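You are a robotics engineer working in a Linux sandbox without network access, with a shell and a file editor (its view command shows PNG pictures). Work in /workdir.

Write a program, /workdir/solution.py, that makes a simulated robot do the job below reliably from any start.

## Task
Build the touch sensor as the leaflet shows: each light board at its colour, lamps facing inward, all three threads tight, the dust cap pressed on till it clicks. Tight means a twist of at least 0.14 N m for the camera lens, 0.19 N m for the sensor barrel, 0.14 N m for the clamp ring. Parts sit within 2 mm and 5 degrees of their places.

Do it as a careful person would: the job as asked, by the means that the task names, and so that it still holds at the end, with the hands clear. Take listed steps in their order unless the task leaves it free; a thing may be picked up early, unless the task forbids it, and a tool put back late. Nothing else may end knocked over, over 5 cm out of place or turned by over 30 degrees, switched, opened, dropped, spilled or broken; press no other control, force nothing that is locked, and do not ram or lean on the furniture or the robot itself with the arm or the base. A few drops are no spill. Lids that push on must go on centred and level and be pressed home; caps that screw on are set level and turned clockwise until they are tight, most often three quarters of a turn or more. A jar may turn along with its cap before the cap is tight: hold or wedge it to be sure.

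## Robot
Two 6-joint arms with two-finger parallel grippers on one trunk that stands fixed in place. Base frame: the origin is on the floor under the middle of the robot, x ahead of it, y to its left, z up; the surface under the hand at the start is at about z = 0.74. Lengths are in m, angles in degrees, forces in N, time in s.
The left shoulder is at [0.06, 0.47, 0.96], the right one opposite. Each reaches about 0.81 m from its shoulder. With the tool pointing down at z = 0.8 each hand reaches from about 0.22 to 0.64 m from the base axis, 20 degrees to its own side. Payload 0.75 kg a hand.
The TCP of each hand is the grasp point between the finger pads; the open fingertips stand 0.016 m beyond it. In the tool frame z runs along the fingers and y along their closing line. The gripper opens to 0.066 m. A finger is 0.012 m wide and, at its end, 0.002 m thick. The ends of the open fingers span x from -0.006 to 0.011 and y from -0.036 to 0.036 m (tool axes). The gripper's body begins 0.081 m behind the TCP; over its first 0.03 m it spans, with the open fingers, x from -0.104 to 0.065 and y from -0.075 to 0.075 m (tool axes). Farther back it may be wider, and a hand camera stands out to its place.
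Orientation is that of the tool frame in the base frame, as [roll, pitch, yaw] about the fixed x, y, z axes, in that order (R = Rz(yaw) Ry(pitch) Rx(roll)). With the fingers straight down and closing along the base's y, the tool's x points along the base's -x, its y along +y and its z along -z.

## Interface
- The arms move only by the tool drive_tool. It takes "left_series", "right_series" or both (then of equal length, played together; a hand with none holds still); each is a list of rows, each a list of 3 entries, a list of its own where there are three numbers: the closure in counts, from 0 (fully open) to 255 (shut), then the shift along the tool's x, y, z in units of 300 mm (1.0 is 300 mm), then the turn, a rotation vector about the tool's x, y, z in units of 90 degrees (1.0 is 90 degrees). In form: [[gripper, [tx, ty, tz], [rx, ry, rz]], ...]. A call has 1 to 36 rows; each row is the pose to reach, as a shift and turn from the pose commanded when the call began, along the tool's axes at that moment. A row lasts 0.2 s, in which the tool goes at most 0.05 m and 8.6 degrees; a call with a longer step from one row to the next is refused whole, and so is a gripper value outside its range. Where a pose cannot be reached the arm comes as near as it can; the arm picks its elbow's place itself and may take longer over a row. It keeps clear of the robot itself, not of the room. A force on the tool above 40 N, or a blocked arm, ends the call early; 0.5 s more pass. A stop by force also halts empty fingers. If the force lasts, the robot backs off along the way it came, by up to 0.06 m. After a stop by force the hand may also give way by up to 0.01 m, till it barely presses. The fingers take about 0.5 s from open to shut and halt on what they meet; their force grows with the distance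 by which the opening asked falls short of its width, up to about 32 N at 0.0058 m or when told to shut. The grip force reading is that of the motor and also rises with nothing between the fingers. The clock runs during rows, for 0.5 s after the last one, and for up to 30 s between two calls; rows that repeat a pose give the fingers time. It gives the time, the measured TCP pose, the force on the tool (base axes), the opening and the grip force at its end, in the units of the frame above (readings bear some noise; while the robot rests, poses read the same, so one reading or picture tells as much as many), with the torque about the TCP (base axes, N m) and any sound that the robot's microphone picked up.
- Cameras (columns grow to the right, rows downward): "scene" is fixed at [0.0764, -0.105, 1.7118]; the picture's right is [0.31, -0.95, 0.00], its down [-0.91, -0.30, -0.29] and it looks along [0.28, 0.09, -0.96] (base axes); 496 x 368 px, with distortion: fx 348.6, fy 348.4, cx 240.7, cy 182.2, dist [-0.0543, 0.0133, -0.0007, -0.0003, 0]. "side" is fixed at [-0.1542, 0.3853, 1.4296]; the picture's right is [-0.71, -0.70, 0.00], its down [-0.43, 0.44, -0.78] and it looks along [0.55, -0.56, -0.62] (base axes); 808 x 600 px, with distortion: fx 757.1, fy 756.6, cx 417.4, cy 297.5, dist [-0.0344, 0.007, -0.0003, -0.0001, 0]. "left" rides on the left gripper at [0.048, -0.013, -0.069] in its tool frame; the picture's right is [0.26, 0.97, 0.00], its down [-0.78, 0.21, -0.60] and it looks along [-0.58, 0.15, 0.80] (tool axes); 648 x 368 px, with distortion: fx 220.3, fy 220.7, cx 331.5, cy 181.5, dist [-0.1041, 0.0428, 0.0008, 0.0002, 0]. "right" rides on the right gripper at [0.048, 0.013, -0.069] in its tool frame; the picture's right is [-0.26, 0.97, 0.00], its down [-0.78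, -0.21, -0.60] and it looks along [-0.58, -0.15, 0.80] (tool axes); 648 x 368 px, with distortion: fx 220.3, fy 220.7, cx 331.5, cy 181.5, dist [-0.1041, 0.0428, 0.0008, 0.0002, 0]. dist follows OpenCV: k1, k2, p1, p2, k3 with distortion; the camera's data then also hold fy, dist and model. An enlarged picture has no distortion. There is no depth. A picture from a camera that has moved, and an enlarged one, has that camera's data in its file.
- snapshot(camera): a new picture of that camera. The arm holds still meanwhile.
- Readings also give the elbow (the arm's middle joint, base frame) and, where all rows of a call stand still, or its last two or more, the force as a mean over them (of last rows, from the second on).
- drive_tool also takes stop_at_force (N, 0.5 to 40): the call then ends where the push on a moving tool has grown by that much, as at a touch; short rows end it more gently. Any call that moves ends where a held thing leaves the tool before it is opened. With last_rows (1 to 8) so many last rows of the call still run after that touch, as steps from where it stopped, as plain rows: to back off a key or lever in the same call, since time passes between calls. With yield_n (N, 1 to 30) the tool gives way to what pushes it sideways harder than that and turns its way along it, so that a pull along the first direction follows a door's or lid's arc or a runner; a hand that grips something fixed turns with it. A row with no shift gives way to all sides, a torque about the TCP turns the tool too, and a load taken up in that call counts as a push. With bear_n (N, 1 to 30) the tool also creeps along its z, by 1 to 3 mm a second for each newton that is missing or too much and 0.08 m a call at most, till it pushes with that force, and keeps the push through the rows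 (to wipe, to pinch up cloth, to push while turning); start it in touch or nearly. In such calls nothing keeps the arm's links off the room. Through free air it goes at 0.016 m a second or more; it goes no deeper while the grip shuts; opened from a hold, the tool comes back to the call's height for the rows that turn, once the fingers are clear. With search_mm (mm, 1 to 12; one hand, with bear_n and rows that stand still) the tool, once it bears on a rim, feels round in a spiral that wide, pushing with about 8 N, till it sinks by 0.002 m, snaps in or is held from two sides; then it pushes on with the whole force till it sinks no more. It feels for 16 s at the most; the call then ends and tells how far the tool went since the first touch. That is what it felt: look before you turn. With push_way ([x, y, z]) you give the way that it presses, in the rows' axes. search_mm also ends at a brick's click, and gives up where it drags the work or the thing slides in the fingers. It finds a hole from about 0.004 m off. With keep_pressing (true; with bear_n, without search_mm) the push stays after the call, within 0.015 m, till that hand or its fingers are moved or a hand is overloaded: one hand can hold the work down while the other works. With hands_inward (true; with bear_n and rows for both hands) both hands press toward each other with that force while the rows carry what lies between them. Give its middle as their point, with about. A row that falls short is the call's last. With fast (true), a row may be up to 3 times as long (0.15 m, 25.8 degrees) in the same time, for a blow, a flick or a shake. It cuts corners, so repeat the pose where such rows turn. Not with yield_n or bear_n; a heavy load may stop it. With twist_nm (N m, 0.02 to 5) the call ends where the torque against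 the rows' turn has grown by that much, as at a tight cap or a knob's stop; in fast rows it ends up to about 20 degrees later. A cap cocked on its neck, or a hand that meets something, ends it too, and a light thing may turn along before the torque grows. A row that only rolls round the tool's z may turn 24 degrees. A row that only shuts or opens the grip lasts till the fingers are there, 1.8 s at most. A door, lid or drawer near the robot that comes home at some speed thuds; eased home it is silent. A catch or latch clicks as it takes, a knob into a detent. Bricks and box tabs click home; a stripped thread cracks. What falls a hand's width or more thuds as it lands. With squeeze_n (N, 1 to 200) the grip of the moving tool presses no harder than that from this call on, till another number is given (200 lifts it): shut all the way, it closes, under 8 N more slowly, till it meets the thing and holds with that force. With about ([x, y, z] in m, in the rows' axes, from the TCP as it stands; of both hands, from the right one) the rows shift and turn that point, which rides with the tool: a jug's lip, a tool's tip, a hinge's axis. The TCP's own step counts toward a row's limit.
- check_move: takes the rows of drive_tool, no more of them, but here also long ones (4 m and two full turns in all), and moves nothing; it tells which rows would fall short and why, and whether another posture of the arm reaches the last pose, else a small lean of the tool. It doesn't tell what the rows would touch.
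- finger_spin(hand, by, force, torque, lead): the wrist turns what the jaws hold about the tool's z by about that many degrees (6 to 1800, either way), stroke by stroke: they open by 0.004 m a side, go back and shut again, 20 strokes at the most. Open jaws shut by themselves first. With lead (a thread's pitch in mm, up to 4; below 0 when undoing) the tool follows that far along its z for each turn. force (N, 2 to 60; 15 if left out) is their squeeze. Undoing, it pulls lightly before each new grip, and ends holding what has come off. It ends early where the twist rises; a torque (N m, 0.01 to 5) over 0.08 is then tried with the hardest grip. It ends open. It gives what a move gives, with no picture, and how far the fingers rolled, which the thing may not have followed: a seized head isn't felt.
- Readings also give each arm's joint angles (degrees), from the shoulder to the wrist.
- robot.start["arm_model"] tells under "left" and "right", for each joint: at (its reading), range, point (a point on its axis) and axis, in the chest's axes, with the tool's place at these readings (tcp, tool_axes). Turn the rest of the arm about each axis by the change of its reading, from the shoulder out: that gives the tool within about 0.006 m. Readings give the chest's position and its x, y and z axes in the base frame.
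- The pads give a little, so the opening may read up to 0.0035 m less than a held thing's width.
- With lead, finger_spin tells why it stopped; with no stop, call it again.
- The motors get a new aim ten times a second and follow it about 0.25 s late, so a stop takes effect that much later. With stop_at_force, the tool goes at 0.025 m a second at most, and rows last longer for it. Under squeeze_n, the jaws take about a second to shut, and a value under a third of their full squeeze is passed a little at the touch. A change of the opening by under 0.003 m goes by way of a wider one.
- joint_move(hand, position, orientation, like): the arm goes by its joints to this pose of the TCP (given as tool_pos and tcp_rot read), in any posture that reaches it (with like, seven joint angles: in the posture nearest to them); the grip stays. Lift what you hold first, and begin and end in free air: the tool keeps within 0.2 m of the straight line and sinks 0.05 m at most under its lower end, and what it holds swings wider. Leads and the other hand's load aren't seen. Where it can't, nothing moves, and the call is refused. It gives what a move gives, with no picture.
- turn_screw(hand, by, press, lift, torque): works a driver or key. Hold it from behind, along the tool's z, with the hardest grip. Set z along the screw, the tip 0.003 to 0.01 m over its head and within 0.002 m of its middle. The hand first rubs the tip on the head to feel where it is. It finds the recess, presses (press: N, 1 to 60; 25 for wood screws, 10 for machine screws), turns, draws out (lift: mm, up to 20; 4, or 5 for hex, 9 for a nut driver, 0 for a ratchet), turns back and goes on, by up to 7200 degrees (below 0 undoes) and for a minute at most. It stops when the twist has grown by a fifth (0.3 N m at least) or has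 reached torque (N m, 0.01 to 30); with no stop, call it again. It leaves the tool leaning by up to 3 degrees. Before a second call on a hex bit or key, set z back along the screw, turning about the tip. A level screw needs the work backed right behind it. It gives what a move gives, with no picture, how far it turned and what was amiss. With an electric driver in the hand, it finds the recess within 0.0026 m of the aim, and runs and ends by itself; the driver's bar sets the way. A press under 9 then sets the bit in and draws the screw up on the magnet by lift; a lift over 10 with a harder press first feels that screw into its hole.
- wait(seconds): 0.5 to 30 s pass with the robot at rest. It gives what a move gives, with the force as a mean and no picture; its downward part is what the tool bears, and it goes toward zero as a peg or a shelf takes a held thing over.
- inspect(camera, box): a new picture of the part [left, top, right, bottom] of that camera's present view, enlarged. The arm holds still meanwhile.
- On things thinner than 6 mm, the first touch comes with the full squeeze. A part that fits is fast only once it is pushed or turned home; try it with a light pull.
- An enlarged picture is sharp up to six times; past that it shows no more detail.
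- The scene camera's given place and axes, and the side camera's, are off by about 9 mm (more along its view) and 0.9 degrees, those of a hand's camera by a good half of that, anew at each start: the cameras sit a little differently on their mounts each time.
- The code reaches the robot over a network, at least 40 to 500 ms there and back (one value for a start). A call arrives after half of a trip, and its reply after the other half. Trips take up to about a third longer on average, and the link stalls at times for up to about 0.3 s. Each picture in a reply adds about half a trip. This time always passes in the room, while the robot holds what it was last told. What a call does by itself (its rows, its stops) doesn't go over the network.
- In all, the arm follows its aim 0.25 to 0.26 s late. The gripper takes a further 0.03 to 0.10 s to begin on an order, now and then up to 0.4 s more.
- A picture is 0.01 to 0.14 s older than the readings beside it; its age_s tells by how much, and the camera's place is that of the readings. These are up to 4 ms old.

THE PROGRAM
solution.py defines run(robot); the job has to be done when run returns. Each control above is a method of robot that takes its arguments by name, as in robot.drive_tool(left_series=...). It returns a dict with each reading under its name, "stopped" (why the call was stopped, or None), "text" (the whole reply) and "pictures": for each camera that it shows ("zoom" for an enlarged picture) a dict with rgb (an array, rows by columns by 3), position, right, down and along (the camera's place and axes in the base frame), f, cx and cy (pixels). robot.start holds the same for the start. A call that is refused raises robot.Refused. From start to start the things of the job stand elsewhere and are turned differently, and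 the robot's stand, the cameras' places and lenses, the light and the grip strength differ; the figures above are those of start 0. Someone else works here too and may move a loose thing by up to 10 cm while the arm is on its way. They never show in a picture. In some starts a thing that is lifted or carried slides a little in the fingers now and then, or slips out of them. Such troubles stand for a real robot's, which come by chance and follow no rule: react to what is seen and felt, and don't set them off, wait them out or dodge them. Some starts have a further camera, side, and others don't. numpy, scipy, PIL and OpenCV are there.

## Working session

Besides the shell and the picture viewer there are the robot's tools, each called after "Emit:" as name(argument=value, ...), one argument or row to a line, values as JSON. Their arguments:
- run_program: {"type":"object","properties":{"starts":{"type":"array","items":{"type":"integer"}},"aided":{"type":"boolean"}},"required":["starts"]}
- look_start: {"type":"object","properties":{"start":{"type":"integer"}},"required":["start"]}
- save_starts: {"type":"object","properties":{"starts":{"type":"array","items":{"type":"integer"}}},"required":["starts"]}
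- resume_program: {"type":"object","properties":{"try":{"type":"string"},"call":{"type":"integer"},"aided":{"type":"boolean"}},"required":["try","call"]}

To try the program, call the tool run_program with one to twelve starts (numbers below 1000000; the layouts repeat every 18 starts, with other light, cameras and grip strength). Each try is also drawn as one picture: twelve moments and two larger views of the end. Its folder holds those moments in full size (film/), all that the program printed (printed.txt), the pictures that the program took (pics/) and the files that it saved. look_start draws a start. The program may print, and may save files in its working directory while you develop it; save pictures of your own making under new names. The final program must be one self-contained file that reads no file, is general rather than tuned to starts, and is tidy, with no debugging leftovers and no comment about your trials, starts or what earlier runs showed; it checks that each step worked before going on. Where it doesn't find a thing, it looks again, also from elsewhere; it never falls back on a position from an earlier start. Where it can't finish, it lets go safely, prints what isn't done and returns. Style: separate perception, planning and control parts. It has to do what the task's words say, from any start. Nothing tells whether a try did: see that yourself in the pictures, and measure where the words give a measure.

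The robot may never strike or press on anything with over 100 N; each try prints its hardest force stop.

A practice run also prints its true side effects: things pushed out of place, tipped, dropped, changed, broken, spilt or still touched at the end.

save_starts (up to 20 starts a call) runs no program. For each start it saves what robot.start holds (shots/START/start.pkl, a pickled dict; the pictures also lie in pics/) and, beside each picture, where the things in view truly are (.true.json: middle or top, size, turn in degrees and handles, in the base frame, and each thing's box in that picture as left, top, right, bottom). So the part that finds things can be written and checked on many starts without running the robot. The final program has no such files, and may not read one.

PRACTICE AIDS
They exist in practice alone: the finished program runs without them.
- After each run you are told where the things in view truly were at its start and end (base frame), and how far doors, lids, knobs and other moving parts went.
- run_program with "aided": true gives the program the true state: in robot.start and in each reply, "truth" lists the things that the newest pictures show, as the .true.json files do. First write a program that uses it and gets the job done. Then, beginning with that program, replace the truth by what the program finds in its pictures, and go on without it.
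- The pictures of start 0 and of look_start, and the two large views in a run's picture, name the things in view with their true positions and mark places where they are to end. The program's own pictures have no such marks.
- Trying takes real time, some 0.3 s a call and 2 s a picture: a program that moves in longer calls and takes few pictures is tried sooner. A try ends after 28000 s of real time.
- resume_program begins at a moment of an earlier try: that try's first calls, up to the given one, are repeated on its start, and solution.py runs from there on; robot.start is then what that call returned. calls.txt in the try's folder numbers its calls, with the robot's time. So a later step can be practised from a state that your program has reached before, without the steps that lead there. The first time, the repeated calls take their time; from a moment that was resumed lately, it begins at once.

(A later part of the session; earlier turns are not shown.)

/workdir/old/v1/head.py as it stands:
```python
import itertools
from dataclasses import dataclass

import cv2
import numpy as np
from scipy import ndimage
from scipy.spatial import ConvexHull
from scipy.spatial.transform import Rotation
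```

```bash
cd /workdir; cat src/e_parts.py src/f_bench.py src/h_planning.py
```

```text
# ======================================================================
# The parts, their places and the ways to hold them
# ======================================================================
LEANS = np.arange(-45, 56, 5) * DEG
FULL_OPENING = 66 * MM
FINGER_GAP = 5 * MM


def shortfall(value, least, enough):
    """A cost that is nil where the value is enough and 1 at the least that will do."""
    return np.maximum((enough - value) / (enough - least), 0) ** 2


def finger_pose(azimuth, lean, low, ahead):
    """The hand's pose with its lowest corner at that height and its tips that far ahead (mm)."""
    return frame((level(azimuth) * ahead + UP * (low + 5 * abs(np.sin(lean)))) * MM, leaning(azimuth, lean))


def lean_cost(lean):
    return (lean / (45 * DEG)) ** 2 + 0.5 * (lean < 0)


@dataclass
class Hold:
    """Ways to hold a part across one width, and the gap by which each finger opens to let go.

    Each way is the hand's pose in the part's frame, how far the part is left to sink, and a cost.
    """
    width: float
    gap: float
    ways: list

    def opening(self, gap=None):
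        return min(self.width + 2 * (gap or self.gap), FULL_OPENING)


def plain_hold(width, deep, shallow, drop=0.0):
    """Ways to hold a part low down or, where its neighbours are in the way, higher up."""
    ways = [(finger_pose(0, lean, low, 3.5 * np.clip(lean / (25 * DEG), -1, 1)), sink * MM, cost + lean_cost(lean))
            for low, sink, cost in ((deep, drop, 0), (shallow, 0, 2)) for lean in LEANS]
    return Hold(width * MM, FINGER_GAP, ways)


def board_hold(azimuths, width, side, lows, gap):
    """Ways to hold a board by two sides of that breadth, high enough to pass the diffuser ring."""
    along, up = np.meshgrid(np.arange(0.25, side, 0.5) - side / 2, np.arange(15.25, 29, 0.5))
    ways = []
    for azimuth, lean, low, ahead in itertools.product(np.array(azimuths) * DEG, LEANS, lows, (-2, 0, 2, 3.5, 5)):
        pose = finger_pose(azimuth, lean, low, ahead)
        x, _, z = apply(inverse(pose), (along[..., None] * level(azimuth) + up[..., None] * UP) * MM).T / MM
        covered = 0.25 * np.sum((z < 0) & (np.abs(x) < 4.95 - 0.2 * z))
        cost = lean_cost(lean) + shortfall(covered, 2.2 * side ** 0.7 + 2, 5 * side ** 0.7 + 7) * 2
        ways += [(pose, drop * MM, cost + (drop / 4) ** 2) for drop in (0, 2, 3, 4) if cost < 6]
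    return Hold(width * MM, gap * MM, ways)


@dataclass
class Thread:
    """A thread: the twist that makes it tight, the squeezes at which the fingers slip before and
    after that twist is reached, and the length of a last stroke."""
    torque: float
    running_squeeze: float
    final_squeeze: float
    final_stroke: float
    turning: float = 3 * 360 * DEG


@dataclass(eq=False)
class Part:
    """A part: its shape, the room it takes (mm), its holds and its seat.

    Its foot enters at the height of the mouth and comes to rest, until it is screwed or pressed
    home, at the height of the rest. It looks the same from so many sides, or from all with none.
    """
    name: str
    shape: Shape
    bulk: list
    holds: list
    seat: np.ndarray
    rest: float
    mouth: float
    sides: int = 0
    thread: Thread = None

    def blocks(self, pose):
        return [Block(pose, np.array(half) * MM, radius * MM, top * MM) for *half, radius, top in self.bulk]

    @property
    def height(self):
        return max(top for *_, top in self.bulk) * MM

    @property
    def radius(self):
        return max(np.hypot(x, y) + radius for x, y, radius, _ in self.bulk) * MM

    def turns(self, pose):
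        """The poses in which the part looks the same as in this one."""
        count = self.sides or 36
        return np.array([pose @ yawed(2 * np.pi * i / count) for i in range(count)])

    def turned_like(self, pose, other):
        """Of the poses in which the part looks the same, the one that is nearest to the other."""
        spin = heading(pose[:3, :3].T @ other[:3, 0])
        return pose @ yawed(spin - wrapped(spin, 2 * np.pi / self.sides) if self.sides else spin)


def round_part(name, shape, bulk, hold, heights, thread=None):
    seat, rest, mouth = np.array(heights) * MM
    return Part(name, shape, [(0, 0, *step) for step in bulk], [hold], frame(UP * seat), rest, mouth, thread=thread)


BOARD_HOLDS = [board_hold((0, 180), 16, 3, (20, 22, 23.5, 25), 3), board_hold((90, -90), 3.1, 16, (25.2,), 2)]
BOARDS = {colour: Part(colour + " light board", BOARD, [(1.6, 8, 0, 29)], BOARD_HOLDS,
                       yawed(yaw) @ frame(np.array([SLOT_RADIUS, 0, 18.3]) * MM), 18.3 * MM, BOSS_TOP * MM, sides=1)
          for colour, yaw in SLOT_YAWS.items()}
DUST_CAP = round_part("dust cap", CAP, [(22, 17.4)], plain_hold(44, 7, 11), (70.2, 71.5, 80))
PARTS = [
    Part("camera module", MODULE, [(8.9, 8.9, 0, 17.7), (0, 0, 4.7, 22.1)], [plain_hold(17.8, 11, 13)],
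         frame(UP * 18 * MM), 18 * MM, BOSS_TOP * MM, sides=4),
    round_part("camera lens", LENS, [(8.2, 12)], plain_hold(16.2, 3.2, 6), (36.2, 38.2, 40.1),
               Thread(0.14, 14, 200, 50 * DEG)),
    round_part("diffuser ring", DIFFUSER, [(13, 12)], plain_hold(26, 4, 8), (35.9, 35.9, 48.2)),
    *BOARDS.values(),
    round_part("sensor barrel", BARREL, [(28.5, 36), (26, 42)], plain_hold(57, 18, 26), (16.2, 19, BOSS_TOP),
               Thread(0.19, 8, 12, 15 * DEG)),
    round_part("clear window", WINDOW, [(23, 12)], plain_hold(46, 6, 8.5, 2.5), (51.7, 51.7, 58.2)),
    round_part("gel dome", DOME, [(22.4, 3.1), (17.9, 14), (13, 18.6)], plain_hold(35.8, 4.8, 7), (63.8, 63.8, 67)),
    round_part("clamp ring", CLAMP, [(29.6, 18)], plain_hold(59, 6, 11), (52.4, 55, 58.2), Thread(0.14, 8, 11, 15 * DEG)),
    DUST_CAP,
]
BASE_BLOCKS = [Block(frame(np.array([x, y, 0]) * MM), np.array(half) * MM, radius * MM, top * MM)
               for x, y, *half, radius, top in [(0, 0, 48, 51.5, 0, 8), (0, 0, 0, 0, 28.1, 16), (0, 0, 0, 0, 25, BOSS_TOP),
                                                *((x, y, 0, 0, 4, 11) for x in (-40, 40) for y in (-44, 44))]]


@dataclass
class Load:
    """A part in a hand: its pose in the hand's frame, the plan for it and where it came from."""
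    part: Part
    held: np.ndarray
    transfer: "Transfer"
    origin: np.ndarray
# ======================================================================
# Perception: what stands where (from here on, poses are in the frame of the sensor's base)
# ======================================================================
SURE_SCORE = 1.6


def on_base(pose):
    return norm(pose[:2, 3]) < 30 * MM


class Bench:
    """The places of the base, the rack, the parts and everything else on the table."""

    def __init__(self):
        self.to_robot = None
        self.rack = None
        self.clutter = None
        self.places = {}
        self.misses = []

    def forget_loose_things(self):
        self.rack = self.clutter = None
        self.places = {part: pose for part, pose in self.places.items() if on_base(pose)}

    def missed(self, part):
        """Note that a part is not where it was thought to be."""
        self.misses.append((part, self.places.pop(part)[:3, 3]))

    def take_in(self, overview):
        """Fill in, from an overview, what has no place yet."""
        if self.to_robot is None:
            score, pose = overview.candidates(BASE, 2)[0]
            if score < SURE_SCORE:
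                return
            self.to_robot = overview.base_facing(pose)
        self.find_boards(overview)
        self.find_others(overview)
        if self.clutter is None:
            known = [block.within(self.to_robot) for block in self.blocks()]
            self.clutter = Relief(overview.clutter(known), self.to_robot)

    def find_boards(self, overview):
        score, pose = overview.candidates(RACK, 2)[0]
        if score > SURE_SCORE:
            rack = overview.rack_facing(pose)
            self.rack = inverse(self.to_robot) @ rack
            wanted = [colour for colour, part in BOARDS.items() if part not in self.places]
            for colour, place in overview.boards(rack, wanted).items():
                self.places[BOARDS[colour]] = inverse(self.to_robot) @ place

    def find_others(self, overview):
        offers = []
        for part in PARTS:
            if part not in self.places and part.shape in FACES:
                for score, pose in overview.candidates(part.shape, part.sides):
                    pose = inverse(self.to_robot) @ pose
                    misses = sum(other is part and norm(at - pose[:3, 3]) < 10 * MM for other, at in self.misses)
                    offers.append((score - 0.1 * misses, part, pose))
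        for score, part, pose in sorted(offers, key=lambda offer: -offer[0]):
            room = min(block.distance(pose[:3, 3]) for block in self.blocks())
            if score > SURE_SCORE and part not in self.places and room > part.radius / 2:
                self.places[part] = pose
                print("  found", part.name, "%.2f" % score, f1(pose[:3, 3] / MM))  #D

    def blocks(self, without=None):
        blocks = list(BASE_BLOCKS)
        if self.rack is not None:
            blocks.append(Block(self.rack, np.array([20, 68]) * MM, 0, 17 * MM))
        return blocks + [block for part, pose in self.places.items() if part is not without
                         for block in part.blocks(pose)]

    def obstacles(self, without=None):
        return self.blocks(without) + ([self.clutter] if self.clutter else [])

    def solids(self, near, without):
        """The solids around a point that may hide a shape from a hand's camera."""
        things = [(BASE, BASE, np.eye(4)), (RACK, RACK, self.rack)]
        things += [(part, part.shape, pose) for part, pose in self.places.items()]
        return [solid for thing, shape, pose in things
                if thing is not without and pose is not None and norm((pose[:3, 3] - near)[:2]) < 0.14
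                for solid in placed(shape.solids, pose)]


class Eye:
    """Measures things with the camera of one hand."""

    def __init__(self, hand, bench):
        self.hand = hand
        self.bench = bench

    @property
    def model(self):
        return self.hand.model

    def blockers(self, without, load=None):
        in_hand = finger_shape(self.hand.width).solids + (placed(load.part.shape.solids, load.held) if load else [])
        camera = self.model.camera(self.hand.angles)
        return (placed(in_hand, inverse(self.model.mount()))
                + placed(self.bench.solids(camera[:3, 3], without), inverse(camera)))

    def study_base(self, load=None):
        """Find the base and let the arm's model learn from it; tells whether it was found."""
        base = Estimate(np.eye(4), spread(0.6 * MM, 0.3 * DEG))
        rough = self.model.expected(self.hand.angles, base)
        view, angles = self.hand.look(rough.position, 0.06 + 2 * rough.doubt)
        guess, blockers = self.model.expected(angles, base), self.blockers(BASE, load)
        fit = search(view, BASE, guess.pose, guess.covariance, blockers)[0]
        fit = refine(view, BASE, fit.pose, spread(10 * MM, 3 * DEG), blockers, (3, 2))
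        found = fit.support > 0.6 and fit.count > 60
        trace(self, "base", fit, guess.pose, BASE, blockers)  #D
        if found:
            self.model.learn(angles, fit)
        return found

    def study_fingers(self):
        """Find the empty fingers and let the arm's model learn how its camera is mounted."""
        guess = self.model.expected(None, Estimate(np.eye(4), spread(0.5 * MM, 0.3 * DEG)))
        view, _ = self.hand.look(guess.position, 0.05)
        shape = finger_shape(self.hand.width)
        fit = search(view, shape, guess.pose, guess.covariance)[0]
        fit = refine(view, shape, fit.pose, spread(3 * MM, 1 * DEG), (), (3, 2))
        trace(self, "fingers", fit, guess.pose, shape, ())  #D
        if fit.support > 0.5:
            self.model.learn(None, fit)
        return fit.support > 0.5

    def fit_part(self, part, estimate, turns, in_hand):
        """A part's pose, near an estimate in the base's or the hand's frame; None if it isn't seen."""
        rough = self.model.expected(None if in_hand else self.hand.angles, estimate)
        ball = np.hypot(part.radius, part.height / 2) + 2.5 * rough.doubt
        view, angles = self.hand.look(apply(rough.pose, UP * part.height / 2), ball)
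        guess = self.model.expected(None if in_hand else angles, estimate)
        camera = self.model.mount() if in_hand else self.model.camera(angles)
        blockers, turns = self.blockers(part), [camera[:3, :3].T @ turn for turn in turns]
        wide = search(view, part.shape, guess.pose, guess.covariance, blockers, turns)[0]
        near = search(view, part.shape, guess.pose, guess.covariance / 9, blockers, tries=2)[0]
        fit = near if near.merit > wide.merit - 0.02 else wide
        trace(self, part.name + " held" * in_hand, fit, guess.pose, part.shape, self.blockers(part))  #D
        return camera @ fit.pose if fit.support > 0.45 and fit.count > 20 else None

    def standing(self, part, pose, doubt):
        """The pose of a part that stands on the table or in the rack, about that near to the pose."""
        tilts, spin = ((2, 5), 2) if part.sides == 1 else ((0.4, 0.4), 5)
        estimate = Estimate(pose, spread(np.array([doubt, doubt, 0.8 * MM]), np.array([*tilts, spin]) * DEG, pose[:3, :3]))
        turns = [UP * angle * DEG for angle in ((-8, 0, 8) if part.sides > 1 else (0,))]
        found = self.fit_part(part, estimate, turns, False)
        if found is None or part.sides == 1:
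            return found
        return yawed(heading((found if part.sides else pose)[:3, 0]), found[:3, 3])

    def seated(self, part, pose):
        """The pose of a part that was left in this pose on the base."""
        estimate = Estimate(pose, spread(np.array([1, 1, 2]) * MM, np.array([2, 4, 2]) * DEG, pose[:3, :3]))
        return self.fit_part(part, estimate, [pose[:3, 1] * angle * DEG for angle in (-4, 0, 4)], False)

    def in_fingers(self, load):
        """The pose of a held part in the hand's frame; it may have slid or swung between the pads."""
        estimate = Estimate(load.held, spread(np.array([2, 0.4, 2]) * MM, np.array([1.5, 6, 1.5]) * DEG))
        return self.fit_part(load.part, estimate, [np.array([0, angle * DEG, 0]) for angle in (-8, 0, 8)], True)
# ======================================================================
# Planning
# ======================================================================
NO_WAY = 40
TRAVEL_ROOM = 14 * MM
OVER_LOOSE_PARTS = max(part.height for part in PARTS) + 5 * MM
STUDY_VIEWS = [(0, 10, 120, 0), (-55, 8, 80, 10), (-45, 30, 70, 15), (0, 35, 70, 20),
               (50, 28, 70, 15), (60, 5, 80, 0), (0, -10, 90, -5), (10, 18, 60, 20)]


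def hand_balls(width, camera_side):
    """Rows (centre, radius, wanted clearance) of balls that cover the hand."""
    balls = []
    for side, back in itertools.product((1, -1), (0, 2, 4, 6.5, 9, 12, 16, 22, 30, 42, 58)):
        corners = np.array(finger_corners(width, side, back))
        points = [*corners, corners[:2].mean(axis=0), corners[2:].mean(axis=0)]
        balls += [(*point, 0, 2.5 + back / 10) for point in points]
    balls += [(x, y, -112, 16, 12) for x in (-12, 5) for y in (-60, -30, 0, 30, 60)]
    balls += [(x, side * (width / MM / 2 + 14), -82, 16, 10) for x in (-16, 10) for side in (1, -1)]
    balls += [(52, 13 * camera_side, -99, 14, 12), (-88, -14, -128, 24, 12), (-88, 14, -128, 24, 12),
              (-50, 0, -135, 22, 12), (0, 0, -145, 42, 15), (0, 0, -200, 42, 15)]
    return np.array(balls) * MM


class Reach:
    """Judges and chooses poses of one hand among obstacles."""

    def __init__(self, model, obstacles):
        self.model = model
        self.obstacles = obstacles

    def strain(self, angles):
        """The cost of coming near a joint's end, a straight elbow or a straight wrist."""
        chain = self.model.chain
        room = np.minimum(angles - chain.limits[:, 0], chain.limits[:, 1] - angles) / DEG
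        elbow = (angles[:, 2] - chain.rest[2] + chain.rest_bends[2]) / DEG
        costs = shortfall(np.c_[room, elbow, angles[:, 4] / DEG],
                          np.array([3, 1, 3, 25, 3, 5, 32, 14]), np.array([10, 5, 10, 90, 15, 15, 56, 40]))
        return costs @ [1, 1, 1, 1, 1, 1, 4, 2] + NO_WAY * (costs.max(axis=1) > 1)

    def clearance(self, poses, balls):
        """How far each ball of the hand is from the nearest obstacle, for each pose."""
        points = np.einsum("nij,mj->nmi", poses[:, :3, :3], balls[:, :3]) + poses[:, None, :3, 3]
        low, high = points.min(axis=(0, 1)), points.max(axis=(0, 1))
        clear = points[..., 2]
        for obstacle in self.obstacles:
            if obstacle.distance((low + high) / 2) < norm(high - low) / 2 + 0.06:
                clear = np.minimum(clear, obstacle.distance(points))
        return clear - balls[:, 3]

    def balls(self, *widths):
        return np.unique(np.vstack([hand_balls(width, np.sign(self.model.mount()[1, 3])) for width in widths]), axis=0)

    def cost(self, poses, *widths):
        """The cost of each pose, with the fingers at these openings."""
        flat, balls = np.reshape(poses, (-1, 4, 4)), self.balls(*widths)
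        cost = self.strain(self.model.postures(flat))
        possible = cost < NO_WAY
        if possible.any():
            cost[possible] += 3 * shortfall(self.clearance(flat[possible], balls) / balls[:, 4], 0.15, 1).max(axis=1)
        return cost.reshape(np.shape(poses)[:-2])

    def raised(self, pose, height):
        """The pose at that height or above, drawn in toward the shoulder till the elbow is well bent."""
        pose = shifted(pose, UP * max(height - pose[2, 3], 0))
        wrist = apply(pose @ inverse(FINGERTIPS), -UP * WRIST_LENGTH) - self.model.shoulder
        spare = norm(wrist[:2]) - np.sqrt(max((0.93 * sum(self.model.chain.links)) ** 2 - wrist[2] ** 2, 0.01))
        return shifted(pose, -max(spare, 0) * level(heading(wrist)))

    def route(self, start, goal, width, load=None):
        """Joint angles that lead up from a pose, across as low as is safe, and down to the goal."""
        balls = self.balls(width)
        if load:
            corners = np.vstack([block.corners(0) for block in load.part.blocks(load.held)])
            balls = np.r_[balls, np.c_[corners, np.zeros((len(corners), 2))]]
        for height in np.arange(0.04, 0.3, 0.012):
            ends = self.model.postures(np.array([self.raised(start, height), self.raised(goal, height), goal]))
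            poses = np.array([self.model.hand(angles) for angles in np.linspace(ends[0], ends[1], 25)])
            lowest = min(apply(pose, balls[:, :3])[:, 2].min() for pose in poses)
            if lowest > OVER_LOOSE_PARTS and self.clearance(poses, balls).min() > TRAVEL_ROOM:
                break
        return [ends[0], ends[1], self.model.solve(goal, ends[2])]

    def viewpoint(self, target, swing, lean, height, steeper):
        """A free pose from which the hand's camera sees a point; angles in degrees, height in mm."""
        azimuth = heading(target - self.model.shoulder) + swing * DEG
        pose = frame(axes=leaning(azimuth, lean * DEG))
        camera = pose @ self.model.mount()
        dip = np.arctan2(-camera[2, 2], norm(camera[:2, 2])) + steeper * DEG
        position = target - level(azimuth) * (height * MM + camera[2, 3] - target[2]) / np.tan(dip) - camera[:3, 3]
        for rise in np.arange(0, 0.1, 0.01):
            view = self.raised(shifted(pose, np.r_[position[:2], 0]), height * MM + rise)
            if self.clearance(view[None], self.balls(FULL_OPENING)).min() > TRAVEL_ROOM + 2 * self.model.doubt:
                break
        return view


@dataclass
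class Transfer:
    """How one hand is to take a part and put it down: its grip, and its poses at both ends."""
    side: str
    hold: Hold
    grip: np.ndarray
    drop: float
    pick: np.ndarray
    place: np.ndarray
    cost: float


def best_transfer(reaches, part, start, failed=()):
    """The cheapest way to take a part to its seat with one hand, shunning the picks that failed."""
    goal = shifted(part.seat, UP * (part.rest - part.seat[2, 3]))
    options = []
    for (side, reach), hold in itertools.product(reaches.items(), part.holds):
        grips, drops, costs = map(np.array, zip(*hold.ways))
        picks, places = (part.turns(pose) @ grips[:, None] for pose in (start, goal))
        places[..., 2, 3] += drops[:, None]
        at_pick = reach.cost(picks, hold.width, hold.opening(FINGER_GAP))
        at_place = reach.cost(places, hold.width, hold.opening())
        if part.thread:
            at_place = np.max([np.roll(at_place, step, axis=1) for step in range(4)], axis=0)
        for cost, poses in ((at_pick, picks), (at_place, places)):
            cost += 0.1 * np.abs(reach.model.postures(poses.reshape(-1, 4, 4))[:, 3]).reshape(cost.shape)
        for pose in failed:
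            at_pick += np.exp(-4 * (3 - np.einsum("gtij,ij->gt", picks[..., :3, :3], pose[:3, :3])))
        totals = costs + at_pick.min(axis=1) + at_place.min(axis=1)
        best = totals.argmin()
        options.append(Transfer(side, hold, grips[best], drops[best], picks[best, at_pick[best].argmin()],
                                places[best, at_place[best].argmin()], totals[best]))
    return min(options, key=lambda option: option.cost)


@dataclass
class Turning:
    """How one hand is to turn a part on the base's axis: its grip, and the angle it can sweep from there."""
    side: str
    grip: np.ndarray
    sweep: float
    cost: float


def best_turning(reaches, part, in_use):
    """The grip that allows long clockwise strokes with little lean; the side in use is preferred."""
    hold, angles = part.holds[0], np.arange(0, -720, -5) * DEG
    options = []
    for (side, reach), (grip, _, cost) in itertools.product(reaches.items(), hold.ways):
        grips = np.array([yawed(angle) @ grip for angle in angles])
        runs, count = ndimage.label(reach.cost(part.seat @ grips, hold.width, hold.opening()) < 2.5)
        if count:
            run = np.flatnonzero(runs == np.bincount(runs)[1:].argmax() + 1)
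            sweep = angles[run[0]] - angles[run[-1]]
            total = cost + 200 * DEG / (sweep + DEG) + 0.3 * (side != in_use)
            options.append(Turning(side, grips[run[0]], sweep, total))
    return min(options, key=lambda option: option.cost)


def best_press(reaches, point):
    """The side and the pose in which shut fingers can best press down on a point."""
    leans = LEANS[LEANS >= 0]
    poses = np.array([[shifted(finger_pose(azimuth, lean, 0, 4 * min(lean / (10 * DEG), 1)), point)
                       for azimuth in np.arange(0, 360, 10) * DEG] for lean in leans])
    options = []
    for side, reach in reaches.items():
        twisted = np.abs(reach.model.postures(poses.reshape(-1, 4, 4))[:, [3, 5]]).sum(axis=1)
        costs = (reach.cost(poses, 0) + lean_cost(leans)[:, None]).ravel() + 0.3 * twisted
        options.append((costs.min(), side, poses.reshape(-1, 4, 4)[costs.argmin()]))
    return min(options, key=lambda option: option[0])[1:]
```

```bash
cd /workdir; cat dev/spy.py dev/trace.py dev/x_tw.py; cat /tmp/c.py; ls dev; cat runs/037_start6/out.txt | tail -120 | cut -c1-200
```

```text
import pickle,time,traceback,sys,types
np.set_printoptions(precision=2,suppress=True,linewidth=200)
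LOG=[]
_out=open('out.txt','w'); _print=print
def print(*a,**k):
    _print(*a,**k,file=_out,flush=True)
    if str(a[0]).startswith(('Trying','Giving','Not done','The touch','While')): _print(*a)
def note(tag,**k): LOG.append(dict(tag=tag,**k))
SPY=[]
def _spy(): return SPY[0]
def _named(n):
    if isinstance(n,int): return PARTS[n]
    return globals()[n]
class Pick(pickle.Pickler):
    def reducer_override(s,o):
        if isinstance(o,Part): return _named,(PARTS.index(o),)
        if isinstance(o,Relief): return _relief,((o.field/o.CELL*2).clip(0,255).astype(np.uint8),o.to_robot)
        return NotImplemented
def _relief(f,T):
    r=Relief.__new__(Relief); r.field=f.astype(np.float32)*Relief.CELL/2; r.to_robot=T; return r
def keep(job):
    import gzip
    r=job.robot; k=14-len(job.steps)+1
    with gzip.open('keep_%d.pkl'%r.n,'wb',1) as f: Pick(f).dump((r.n,r.start,r.truth,job))
    print('KEEP',job.steps[0][0].__name__,job.steps[0][1].name,'call',r.n)
    pickle.dump(LOG,open('log.pkl','wb'))
def restore(robot,path):
    import gzip
    n,start,truth,job=pickle.load(gzip.open(path,'rb')); robot.n=n; robot.start=start; robot.truth=truth; LOG[0]['r']=start; return job
class Spy:
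    def __reduce__(s): return (_spy,())
    def __init__(s,robot): s.robot=robot; s.start=robot.start; s.Refused=robot.Refused; s.n=0; s.t=0; s.truth={t['name']:t for t in robot.start.get('truth',[])}
    def __getattr__(s,name):
        f=getattr(s.robot,name)
        def call(**k):
            r=f(**k); s.n+=1; s.t=r.get('t',s.t)
            for t in r.get('truth',[]): s.truth[t['name']]=t
            z=r.get('pictures',{}).get('zoom')
            if z: z=dict(z,rgb=cv2.imencode('.jpg',z['rgb'],[1,95])[1])
            note('call',name=name,args=k,n=s.n,r={a:b for a,b in r.items() if a not in('pictures','truth')},zoom=z)
            return r
        return call
def said(h): return [l[:150] for l in h.reading['text'].split('\n') if not l.startswith(('left','right','t:','chest','truth'))] or ''
def truth(arm,part):
    t=arm.hand.robot.truth.get(part.name)
    return 'TRUTH %s z %s yaw %s tilt %s'%(f1(np.array(t['centre'][:2])/MM),f1((np.array(t['foot_top_z'])-.74)/MM),t['yaw'],t.get('tilt')) if t else ''
real_run=run
def run(robot):
    s=Spy(robot); SPY.append(s); _m=sys.modules[__name__]=types.ModuleType(__name__); _m.__dict__.update(globals()); note('start',r=robot.start); t=time.time()
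    try: globals().get('go',real_run)(s)
    except Exception: print(traceback.format_exc()); _print(traceback.format_exc()[-600:])
    finally: pickle.dump(LOG,open('log.pkl','wb')); _print('real %.0f s, cpu %.0f s, sim %.0f s, %d calls'%(time.time()-t,time.process_time(),s.t,s.n))
def f1(a): return np.array2string(np.asarray(a,float),precision=1,separator=' ',suppress_small=True)
def dm(d): return f1(np.asarray(d)[:3]/MM)+f1(np.asarray(d)[3:]/DEG)
def describe(T,p):
    s='%s%.0f c%.1f'%(T.side[0],np.arcsin(-T.grip[2,0])/DEG,T.cost)
    if p.sides==1:
        az=heading(T.grip[:3,1])-np.pi/2; lean=np.arcsin(-T.grip[2,0])
        s+=' az%.0f lo%.0f ah%.0f dr%.0f'%(wrapped(az)/DEG,T.grip[2,3]/MM-5*abs(np.sin(lean)),T.grip[:3,3]@level(az)/MM,T.drop/MM)
    return s
def trace(eye,what,fit,guess,shape,blockers):
    h=eye.hand; C=h.model.mount() if 'held' in what or 'fingers' in what else h.model.camera(h.angles)
    note('fit',what=what,pose=fit.pose,guess=guess,shape=[k for k,v in globals().items() if v is shape][:1],width=h.width,bl=[b.astype(np.float32) for b in blockers],n=h.robot.n,support=fit.support)
    print('   see#%d %s %.2f %d'%(h.robot.n,what,fit.support,fit.count),dm(difference(C@fit.pose,C@guess)))
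def find_keep(robot,runs,what):
    p0=np.array(robot.start['left_tool_pos'])
    for r in runs:
        n=[int(l.split()[-1]) for l in open(f'/workdir/runs/{r}/out.txt') if l.startswith('KEEP '+what)][0]
        L=pickle.load(open(f'/workdir/runs/{r}/log.pkl','rb'))
        e=[e for e in L if e['tag']=='call' and e['n']<=n and 'left_tool_pos' in e['r']][-1]['r']
        if abs(e['t']-robot.start['t'])<8 and norm(np.array(e['left_tool_pos'])-p0)<.002: return restore(robot,f'/workdir/runs/{r}/keep_{n}.pkl')
def test(job,part):
    robot=job.robot
    t=best_turning(job.reaches(part),part,job.in_use); arm=job.use(t.side); S=Screwing(arm,part,t); h=arm.hand
    def yaw():
        h.look(apply(inverse(h.model.camera(h.angles)),UP*.05),.04); return robot.truth[part.name]['yaw']
    rise=part.height-t.grip[2,3]+18*MM; arm.travel(S.pose(0,rise)); arm.eye.study_base(); h.grip(part.holds[0].opening()); arm.reach_down(S.pose(0,0),rise)
    part.thread.running_squeeze=4
    S.run_down(1080*DEG+100*DEG); _print(part.name,t.side,'free',np.round(S.free_twists,2),'yaw at 4N',yaw())
    for sq in (4,6,6,8,8,10,10): _print(sq,'%.2f'%S.stroke(35*DEG,sq),yaw(),end=' | ')
    B=h.model.stand(h.model.errors); _print()
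    for closed in (0,1):
        a=t.sweep-36*DEG; S.sweep_to(a,2.5*MM); h.lower(S.pose(a,0))
        if closed: h.grip(0,squeeze_n=24)
        out=[]
        for i in range(16 if closed else 8):
            h.send([inverse(B)@yawed(-d*DEG)@B@h.aim for d in (.75,1.5)]); S.angle+=1.5*DEG
            out.append((h.twist*100,yaw() if closed else 0,h.width/MM))
            if closed and out[-1][1]-out[0][1]<-7 or h.twist>.6: break
        out=np.array(out); _print('tw ',' '.join('%4d'%x for x in out[:,0]))
        if closed: _print('yaw',' '.join('%4d'%x for x in out[:,1]))
    h.relax(); h.grip(part.holds[0].opening()); _print('open',yaw()); arm.withdraw(0); arm.finds_seated(part,part.seat[2,3],2*MM,.1)
def go(robot):
    job=find_keep(robot,['033_start1','033_start6'],'tighten sensor')
    while len(job.steps)>2:
        step,part=job.steps.pop(0)
        if step.__name__=='tighten': test(job,part)
        else: job.attempt(step,part)
import pickle,sys,numpy as np
r,side,a,b=sys.argv[1],sys.argv[2],int(sys.argv[3]),int(sys.argv[4])
L=pickle.load(open(f'/workdir/runs/{r}/log.pkl','rb'))
for e in L:
    if e['tag']=='call' and a<=e['n']<=b and e['name']!='inspect':
        R=e['r']; s=e['args'].get(side+'_series',[[None]])
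        print(e['n'],len(s),s[-1][0],'t%.1f'%R['t'],(np.array(R[side+'_tool_pos'])*1000).round(1),R[side+'_wrist_force'],'w',R[side+'_grip_width'],R[side+'_gripper_force'],[l[:90] for l in R['text'].split('\n') if 'heard' in l or 'stopped' in l] or '')
__pycache__
axes.pkl
b.sh
build.py
bundle.py
crops.py
fit0.py
fitparts.py
fits.py
jplot.py
lags.py
lib.py
load.py
mont.py
noise.py
noise2.py
over.py
parts.pkl
parts2.pkl
pics.py
plans.py
plot.py
replay.py
spy.py
svy.py
t5.py
trace.py
vote.py
x_1.py
x_2.py
x_cal.py
x_ctl.py
x_line.py
x_phys.py
x_sysid.py
x_tw.py
x_views.py
x_w.py
   regrip [-1.1 -0.7  0.8][-0.2  0.1  0. ]
   stroke#397 410 twist 0.32 w 56.0 f 3.4 [-0.2 -1.4  0.4][ 0.1 -0.3 -0.1] 
   regrip [-0.1 -0.5 -0.7][0.  0.4 0.2]
   stroke#403 505 twist 0.40 w 56.3 f 3.3 [-0.4 -0.6 -0.6][ 0.2 -0.1 -0. ] 
   regrip [-1.   0.7  0.3][-0.1  0.2  0.2]
   stroke#408 600 twist 0.42 w 55.7 f 6.2 [-0.3 -0.   0.1][ 0.1 -0.1  0.1] 
   regrip [-1.2 -0.5  0.3][-0.2  0.2  0.4]
   stroke#414 695 twist 0.44 w 56.3 f 2.7 [-0.4 -0.7 -0. ][ 0.2 -0.1 -0. ] 
   regrip [ 0.1 -0.3  0.4][-0.1  0.1  0.3]
   stroke#420 790 twist 0.38 w 56.0 f 3.2 [-0.4 -1.   0.2][ 0.  -0.2  0. ] 
   regrip [-0.5  0.8  0.3][-0.   0.1  0. ]
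   stroke#425 885 twist 0.35 w 56.3 f 3.3 [-0.6 -0.6  0.5][-0.  -0.2 -0. ] 
   regrip [0.5 0.1 0.2][0.  0.3 0.1]
   stroke#431 980 twist 0.39 w 56.0 f 2.6 [-0.3 -1.3  0.4][ 0.1 -0.1 -0.2] 
   regrip [-1.4  0.2  0.1][ 0.2  0.2 -0.2]
   stroke#436 1020 twist 0.43 w 56.8 f 4.6 [-0.4 -0.7 -0.8][ 0.2 -0.1 -0.1] 
   regrip [-0.4 -1.2  0.2][-0.2  0.3 -0. ]
   stroke#442 1115 twist 0.44 w 56.8 f 3.7 [-0.4 -1.9 -0.5][ 0.1 -0.1  0. ] 
   regrip [-0.4  0.5 -2.2][0.4 0.5 0.3]
   stroke#449 1181 twist 0.51 w 56.6 f 4.5 [-0.5  1.2 -2.4][0.3 0.  0.1] 
   regrip [ 0.4  1.7 -1.4][ 0.3  0.1 -0.1]
   stroke#457 1216 twist 0.62 w 56.3 f 4.7 [-0.3  1.5 -2.2][0.3 0.2 0.1] 
   regrip [-0.6  0.5 -0.1][0.1 0.  0.1]
   stroke#464 1251 twist 0.46 w 56.0 f 4.2 [-0.3 -0.5 -2.2][0.3 0.  0.2] 
   regrip [0.5 1.  0.6][ 0.3 -0.   0. ]
   stroke#470 1286 twist 0.46 w 56.0 f 4.7 [-0.4 -0.2 -1.3][ 0.  -0.1  0. ] 
   regrip [-0.1  1.1 -1.4][ 0.3  0.2 -0.1]
   stroke#477 1321 twist 0.51 w 56.3 f 6.8 [-0.4  0.5 -1.8][ 0.1 -0.1  0.1] 
   regrip [-0.7  1.2  0.4][0.5 0.1 0.3]
   stroke#485 1356 twist 0.52 w 56.3 f 7.1 [-0.4  0.2 -0.7][-0.  -0.1  0.3] 
   regrip [-0.5  0.6 -1.7][0.3 0.4 0.1]
   stroke#492 1391 twist 0.55 w 56.3 f 9.6 [-0.5 -0.6 -1.9][0.2 0.1 0.1] 
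   regrip [-2.   0.5 -1. ][0.3 0.4 0.2]
   stroke#500 1426 twist 0.48 w 56.0 f 9.2 [-0.3 -1.3 -1.6][ 0.1 -0.   0.2] 
   see#524 base 0.83 64 [-0.1  0.2  0. ][-0.3  0.  -0.1]
   see#525 sensor barrel 0.84 208 [-0.3  0.3  0.1][ 0.1 -0.   0. ]
  INSPECT sensor barrel [0.4 0.1 0.1][-0.1 -0.1  0. ] TRUTH [548.  50.] z [16. 58.] yaw 53.0 tilt 0
PLACE clear window l35 c1.0 t 950
  travel#526 left [ 1.  -1.6 -0.1][ 0.3  0.  -0.2] [ 52.   52.5  66.8  29.7  39.9 -63. ]
   see#527 clear window 0.82 152 [-1.   0.5 -0.2][ 0.1 -0.   0. ]
   see#528 clear window 0.83 152 [ 0.1 -0.   0. ][ 0. -0.  0.]
  at grip [-3.2  0.4  0.3][0.3 0.7 0. ]
  gripped 44.5 19.0
  travel#536 left [0.6 1.9 0.3][ 0.1 -0.1  0.4] [ 38.3  48.   63.8  15.3  39.5 -35.2]
   see#538 base 0.87 68 [-0.3  0.4 -0. ][-0.1 -0.  -0.1]
   see#539 clear window held 0.63 140 [-0.2  0.2 -0.1][-0.   0.1  0. ]
   sunk#540 to 62.7 [-2.2 -1.  59.8][ 0.2  0.2 -0. ]
   lined up#544 [-0.  -0.1  3.2][0.1 0.1 0.2]
   inside#548 [0.  0.  0.3][-0.3 -0.2  0.1]
   see#550 clear window held 0.60 113 [-1.2  0.1  0.5][-0.1 -7.7  0.1]
   entered#550 [0.3 0.1 0.7][-6.9 -4.3 -0.1]
   see#555 base 0.89 59 [-0.3  0.2 -0.1][ 0.2  0.5 -0.2]
   see#556 clear window 0.50 92 [-1.7  2.4 -2.5][-0.5 -1.1 -0. ]
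  INSPECT clear window [-1.7  2.5 -2.5][-0.5 -1.1 -0. ] TRUTH [548.  49.] z [52. 70.] yaw 35.0 tilt 8
  travel#557 left [3.5 1.4 1.5][-0.1 -0.1  0.3] [ 32.7  51.1  53.9  15.6  61.2 -56.8]
   see#558 base 0.92 161 [-0.3 -0.2  0.1][ 0.   0.1 -0. ]
   see#559 clear window 0.59 92 [-0.8  2.5 -3.4][ 0.2 -0.1 -0. ]
  INSPECT clear window [-0.8  2.5 -3.4][ 0.2 -0.1 -0. ] TRUTH [548.  49.] z [52. 70.] yaw 35.0 tilt 8
Trying again: the clear window is not on its seat.
PLACE clear window l35 c14.0 t 998
  travel#562 left [-3.1 -1.5 -3.5][ 0.2  0.7 -0.1] [ 47.2  49.   64.  -29.3  39.1  41.3]
  at grip [-2.   0.1 -2.5][ 0.2  0.5 -0.1]
  gripped 51.0 18.2
Trying again: the fingers did not close on the clear window.
PLACE clear window l-35 c14.4 t 1014
  travel#572 left [ 1.1  2.3 -2. ][ 0.4 -0.2  0.1] [ 36.2  49.8  63.   22.8  42.6 128.4]
  at grip [-1.6  0.3 -1.8][ 0.1  0.4 -0.3]
  gripped 50.4 19.3
Trying again: the fingers did not close on the clear window.
PLACE clear window l35 c14.4 t 1040
  travel#588 left [-2.2 -0.7 -2.3][ 0.2  0.3 -0.4] [ 38.6  48.5  64.9  15.8  37.6 -36.2]
  at grip [ 1.  -1.8  1.7][-0.4 -0.3 -0. ]
  gripped 51.0 18.9
Trying again: the fingers did not close on the clear window.
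PLACE clear window l-35 c14.6 t 1064
  travel#601 left [-0.4 -0.7 -0.9][-0.   0.3 -0. ] [  47.3   48.2   66.1  -30.6   37.6 -137.2]
Trying again: the fingers are held up on their way down.
PLACE clear window l50 c15.0 t 1088
  travel#614 left [-1.7  0.1 -1.9][-0.   0.5  0.1] [ 53.8  51.9  65.9 -65.   45.5  90.8]
  at grip [ 0.6 -0.5 -2.5][-0.7  0.1  0.1]
  gripped 50.7 17.6
Trying again: the fingers did not close on the clear window.
PLACE clear window l-35 c15.4 t 1110
  travel#625 left [-0.4  1.2 -0.5][ 0.2 -0.1  0.1] [ 36.3  49.6  63.2  23.   42.6 128.5]
  at grip [ 0.2 -0.4 -1.5][-0.3 -0.5 -0.4]
  gripped 50.4 18.7
Trying again: the fingers did not close on the clear window.
PLACE clear window l35 c15.4 t 1135
  travel#640 left [-0.6  0.4 -2.1][-0.  -0.1 -0.3] [ 38.5  48.3  65.4  16.1  36.9 -36.7]
  at grip [-0.3  2.5 -0.1][-0.1  0.1  0.3]
  gripped 49.8 19.6
  travel#650 left [1.  1.  0.8][ 0.1 -0.3 -0.1] [ 38.3  47.6  64.2  15.8  38.9 -36.3]
   see#652 base 0.89 77 [-0.1 -0.1  0.2][0.1 0.  0. ]
   see#653 clear window held 0.44 149 [5.2 0.4 1.3][-0.3 -0.   0.2]
   see#654 clear window held 0.46 149 [5.1 0.4 1.3][-0.3 -0.1  0.3]
   sunk#655 to 62.7 [ 0.9  0.4 63.1][-0.1 -0.3  0.3]
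   lined up#659 [-1.1  0.7  3.7][ 0.3  0.4 -0. ]
   inside#661 [-1.8  2.4 -0.7][ 0.3  0.7 -0.1]
   see#663 clear window held 0.56 96 [-0.3 -0.7  1.9][-0.4 -0.7  0.2]
   entered#663 [-1.3  1.4 -4.2][ 0.3  0.1 -0.2]
   see#668 base 0.88 67 [-0.2 -0.  -0. ][-0.1  0.  -0.1]
   see#669 clear window 0.56 92 [-1.4  2.5 -2.7][ 0.5 -1.4  0. ]
  INSPECT clear window [-1.5  2.5 -2.7][ 0.5 -1.4  0. ] TRUTH [549.  48.] z [48. 74.] yaw 35.0 tilt 18
  travel#670 left [2.1 2.4 0.1][-0.1 -0.3  0.2] [ 32.8  50.6  55.1  15.6  60.4 -57.1]
   see#671 base 0.92 160 [0.  0.2 0.1][ 0.   0.1 -0. ]
   see#672 clear window 0.52 86 [ 0.4  1.8 -2.5][ 0.2  2.1 -0. ]
  INSPECT clear window [ 0.3  1.8 -2.5][ 0.2  2.1 -0. ] TRUTH [549.  48.] z [48. 74.] yaw 35.0 tilt 18
Traceback (most recent call last):
  File "solution.py", line 2152, in run
    try: globals().get('go',real_run)(s)
         ~~~~~~~~~~~~~~~~~~~~~~~~~~~~^^^
  File "solution.py", line 2190, in go
    else: job.attempt(step,part)
          ~~~~~~~~~~~^^^^^^^^^^^
  File "solution.py", line 2061, in attempt
    return step(part)
  File "solution.py", line 2014, in place
    raise Trouble(f"the {part.name} is not on its seat")
<run_path>.Trouble: the clear window is not on its seat
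```

```bash
cd /workdir; cat src/head.py src/b_shapes2.py; sed -n 1,119p src/b_shapes.py
```

```text
import itertools
import re
from dataclasses import dataclass

import cv2
import numpy as np
from scipy import ndimage
from scipy.spatial import ConvexHull
from scipy.spatial.transform import Rotation


SLOT_RADIUS = 17.5
SLOT_YAWS = {"red": 0.0, "green": 120 * DEG, "blue": -120 * DEG}
BOSS_TOP = 25.7


def base_shape():
    edges = [rectangle(0, 95.5, 102.8, 7.5, (16, 16)), rectangle(-41, 9, 62, 8, (3, 12)),
             circle(28.1, 15.9, 30), circle(24.35, BOSS_TOP, 48), rectangle(0, 19.2, 19.2, BOSS_TOP, (7, 7))]
    solids = [prism(24.35, 0, BOSS_TOP), prism(28.1, 0, 15.9)]
    for yaw in SLOT_YAWS.values():
        edges += [rectangle(34.55, 9.15, 16.2, 8, (6, 9), yaw),
                  rectangle(SLOT_RADIUS, 3.9, 17.1, BOSS_TOP, (2, 7), yaw),
                  rectangle(21.3, 3.75, 12.2, BOSS_TOP + 0.15, (2, 5), yaw)]
    for screw in itertools.product((-40, 40), (-44, 44)):
        edges.append(circle(3.87, 10.9, 10, screw))
        solids.append(prism(3.87, 0, 10.9, screw, 8))
    return Shape(edges, solids)


def rack_shape():
    edges = [rectangle(0, 39.7, 135.2, z, (8, 24)) for z in (0, 15.65)]
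    edges += [circle(2.7, 16.7, 8, (11.9, y)) for y in (-24, 24)]
    return Shape(edges, [block((-19.8, -67.5, 0), (19.8, 67.5, 15.6))])


def module_shape():
    edges = [rectangle(0, 17.8, 17.8, 17.84, (8, 8)), uprights(17.7, 17.7, 6.5, 17, 6),
             circle(3.7, 22.1, 12), rectangle(0, 3.72, 3.72, 22.3, (3, 3))]
    edges += [rectangle(0, 17.88, 17.88, z, (6, 6)) for z in (1.46, 4.02, 5.71)]
    return Shape(edges, [block((-8.75, -8.75, 0), (8.75, 8.75, 17.7)), prism(4.5, 0, 20.8), prism(3.6, 0, 21.9)])


def board_shape():
    edges = [rectangle(0, 3.06, 15.93, z, (3, 10)) for z in (0, 29)] + [uprights(3.06, 15.93, 0, 29, 14)]
    solids = [block((-1.45, -7.9, 0), (1.45, 7.9, 28.9))]
    for y in (-4.95, 0, 4.95):
        a, b = y - 1.68, y + 1.68
        edges += [outline([(-2.69, a, 21.07), (-2.69, b, 21.07), (-2.69, b, 24.95), (-2.69, a, 24.95)], (2,)),
                  line((-1.53, a, 24.95), (-1.53, b, 24.95), 2)]
        solids.append(block((-2.6, a + 0.1, 21.17), (0, b - 0.1, 24.85)))
    return Shape(edges, solids)


BASE, RACK, MODULE, BOARD = base_shape(), rack_shape(), module_shape(), board_shape()
LENS = Shape([circle(7.46, 11.77, 36), circle(5.03, 12.03, 24), circle(8.0, 0, 24)],
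             [prism(7.7, 0.3, 9), prism(7.3, 0.3, 11.6)], [wall(8.26, 2, 8, 7)])
DIFFUSER = Shape([circle(12.68, 12.04, 40), circle(8.72, 11.22, 30), circle(9.53, 12.04, 20),
                  circle(12.99, 0.48, 30), circle(8.73, 0.8, 20)],
                 tube(9.6, 12.6, 0.2, 11.8) + tube(8.8, 10, 1, 11), [wall(12.99, 1.5, 10.5, 6)])
BARREL = Shape([circle(25.61, 42, 48), circle(24.16, 42, 36), circle(23.36, 41.16, 40), circle(20.51, 35.53, 36),
                circle(28.11, 36.05, 36), circle(28.42, 0.5, 40)],
               tube(25, 28.2, 0.5, 35.5) + tube(23.6, 25.5, 30, 41) + tube(20.6, 25, 33, 35.4), [wall(28.42, 3, 30, 12)])
WINDOW = Shape([circle(22.96, 11.18, 48), circle(22.15, 11.98, 32), circle(22.96, 0.75, 32), circle(22.2, 0, 32)],
               [], [wall(22.96, 2, 10, 4)])
DOME = Shape([circle(22.51, 2.97, 48), circle(22.6, 0.3, 36), circle(18.03, 2.97, 24)],
             [prism(22.2, 0.3, 2.9), prism(17.7, 0, 9.7), prism(14.9, 0, 15)],
             [wall(18.03, 4, 9.7, 3), rounding(18.03, 9.67, 11.81, 8.47, 22)])
CLAMP = Shape([circle(28.92, 17.97, 56), circle(18.57, 16.69, 36), circle(19.79, 17.97, 30), circle(29.1, 0.1, 40)],
              tube(26.5, 28.7, 0.3, 17.8) + tube(18.8, 27, 8, 16.6), [wall(29.58, 2, 14, 7)])
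CAP = Shape([circle(21.63, 17.17, 56), circle(21.7, 0.3, 40)], [prism(21.3, 0.3, 17.1)], [wall(21.76, 2, 14, 7)])


def finger_corners(width, side, back):
    """The corners of a finger's cross-section, that far behind its tip, in the hand's frame."""
    inner = width / MM / 2 - 0.07 + 0.101 * back
    outer = inner + 1.79 + 0.344 * back
    wide, narrow = 4.95 + 0.365 * back, 4.95 + 0.192 * back
    return [(x, side * y, -back) for x, y in ((-wide, inner), (wide, inner), (narrow, outer), (-narrow, outer))]


def finger_shape(width):
    edges, solids = [], []
    for side in (1, -1):
        tip, root = finger_corners(width, side, 0), finger_corners(width, side, 40)
        edges += [line(tip[0], tip[1], 6), line(tip[1], tip[2], 2), line(tip[0], root[0], 25), line(tip[2], root[2], 25)]
        solids.append(hull(np.array(tip + finger_corners(width, side, 55)) * MM))
    return Shape(edges, solids)
# ======================================================================
# Perception: shapes (all sizes in mm; a shape's origin is the middle of its foot)
# ======================================================================
def line(a, b, count):
    """Edge samples (point, direction) along a segment."""
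    a, b = np.array(a, float), np.array(b, float)
    along = (np.arange(count)[:, None] + 1) / (count + 1)
    return np.c_[(a + (b - a) * along) * MM, np.tile(unit(b - a), (count, 1))]


def circle(radius, z, count, centre=(0, 0)):
    a = np.arange(count) * 2 * np.pi / count
    points = np.c_[centre[0] + radius * np.cos(a), centre[1] + radius * np.sin(a), z + 0 * a]
    return np.c_[points * MM, -np.sin(a), np.cos(a), 0 * a]


def outline(corners, counts):
    ends = zip(corners, corners[1:] + corners[:1])
    return np.vstack([line(a, b, counts[i % len(counts)]) for i, (a, b) in enumerate(ends)])


def rectangle(x, deep, wide, z, counts, yaw=0.0):
    """A level rectangle with its middle x out from the axis, toward the yaw."""
    corners = [(x + i * deep / 2, j * wide / 2, z) for i, j in ((-1, -1), (1, -1), (1, 1), (-1, 1))]
    edges, turn = outline(corners, counts), rotation(UP * yaw).T
    return np.c_[edges[:, :3] @ turn, edges[:, 3:] @ turn]


def wall(radius, low, high, count):
    """Profile samples (radius, z, outward normal) of a cylinder, for its outline."""
    return np.array([(radius * MM, z * MM, 1, 0) for z in np.linspace(low, high, count)])


def rounding(radius, low, inward, rise, count):
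    """Profile samples of a quarter ellipse that leads in from a wall's top."""
    a = np.linspace(5, 85, count) * DEG
    normals = np.c_[np.cos(a) / inward, np.sin(a) / rise]
    normals /= np.linalg.norm(normals, axis=1, keepdims=True)
    return np.c_[(radius - inward * (1 - np.cos(a))) * MM, (low + rise * np.sin(a)) * MM, normals]


def uprights(deep, wide, low, high, count):
    corners = itertools.product((-deep / 2, deep / 2), (-wide / 2, wide / 2))
    return np.vstack([line((x, y, low), (x, y, high), count) for x, y in corners])


def prism(radius, low, high, centre=(0, 0), sides=24):
    """A convex solid as rows (normal, distance) of its faces."""
    a = np.arange(sides) * 2 * np.pi / sides
    normals = np.r_[np.c_[np.cos(a), np.sin(a), 0 * a], [UP, -UP]]
    reach = radius * np.cos(np.pi / sides) + normals[:sides, :2] @ np.array(centre)
    return np.c_[normals, np.r_[reach, high, -low] * MM]


def block(low, high):
    return np.c_[np.r_[np.eye(3), -np.eye(3)], np.r_[high, -np.array(low)] * MM]


def hull(points):
    faces = ConvexHull(points).equations * [1, 1, 1, -1]
    return np.unique(faces.round(7), axis=0)


def tube(inner, outer, low, high, sides=12):
    """Convex solids that together fill a ring."""
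    a = np.arange(sides + 1) * 2 * np.pi / sides
    radii = inner / np.cos(np.pi / sides), outer
    return [hull([(level(b) * r + UP * z) * MM for r in radii for b in a[i:i + 2] for z in (low, high)])
            for i in range(sides)]


def placed(solids, pose):
    """The solids, given in the pose's frame, in the outer frame."""
    moved = []
    for faces in solids:
        normals = faces[:, :3] @ pose[:3, :3].T
        moved.append(np.c_[normals, faces[:, 3] + normals @ pose[:3, 3]])
    return moved


def hidden(points, solids, margin=-0.2 * MM):
    """Which points (camera frame) lie behind or in one of the solids, grown by the margin."""
    covered = np.zeros(len(points), bool)
    for faces in solids:
        rate = points @ faces[:, :3].T
        room = faces[:, 3] + margin
        with np.errstate(divide="ignore", invalid="ignore"):
            crossing = room / rate
        enters = np.where(rate < 0, crossing, 0).max(axis=1)
        leaves = np.where(rate > 0, crossing, 1).min(axis=1)
        covered |= np.maximum(enters, 0) < np.minimum(leaves, 1)
    return covered


class Shape:
    """What a rigid thing shows: edges, solids and the outlines of round walls."""

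    def __init__(self, edges, solids, profile=()):
        self.edges = np.vstack(edges)
        self.solids = solids
        self.profile = np.vstack(profile) if len(profile) else np.zeros((0, 4))

    def seen_edges(self, pose, blockers=()):
        """Edge samples that the camera can see, in the shape's frame; pose is in the camera's."""
        eye = inverse(pose)[:3, 3]
        r, z, out, up = self.profile.T
        cosine = (out * r + up * (z - eye[2])) / np.maximum(out * norm(eye[:2]), 1e-9)
        samples = [self.edges]
        for side in (-1, 1):
            a = heading(eye) + side * np.arccos(np.clip(cosine, -1, 1))
            points = np.c_[r * np.cos(a), r * np.sin(a), z]
            normals = np.c_[out * np.cos(a), out * np.sin(a), up]
            along = np.cross(normals, points - eye)
            along /= np.linalg.norm(along, axis=1, keepdims=True) + 1e-12
            samples.append(np.c_[points, along][np.abs(cosine) < 1])
        samples = np.vstack(samples)
        points = apply(pose, samples[:, :3])
        covered = hidden(points, placed(self.solids, pose)) | hidden(points, blockers, 0.4 * MM)
        return samples[~covered & (points[:, 2] > 0.015)]
```

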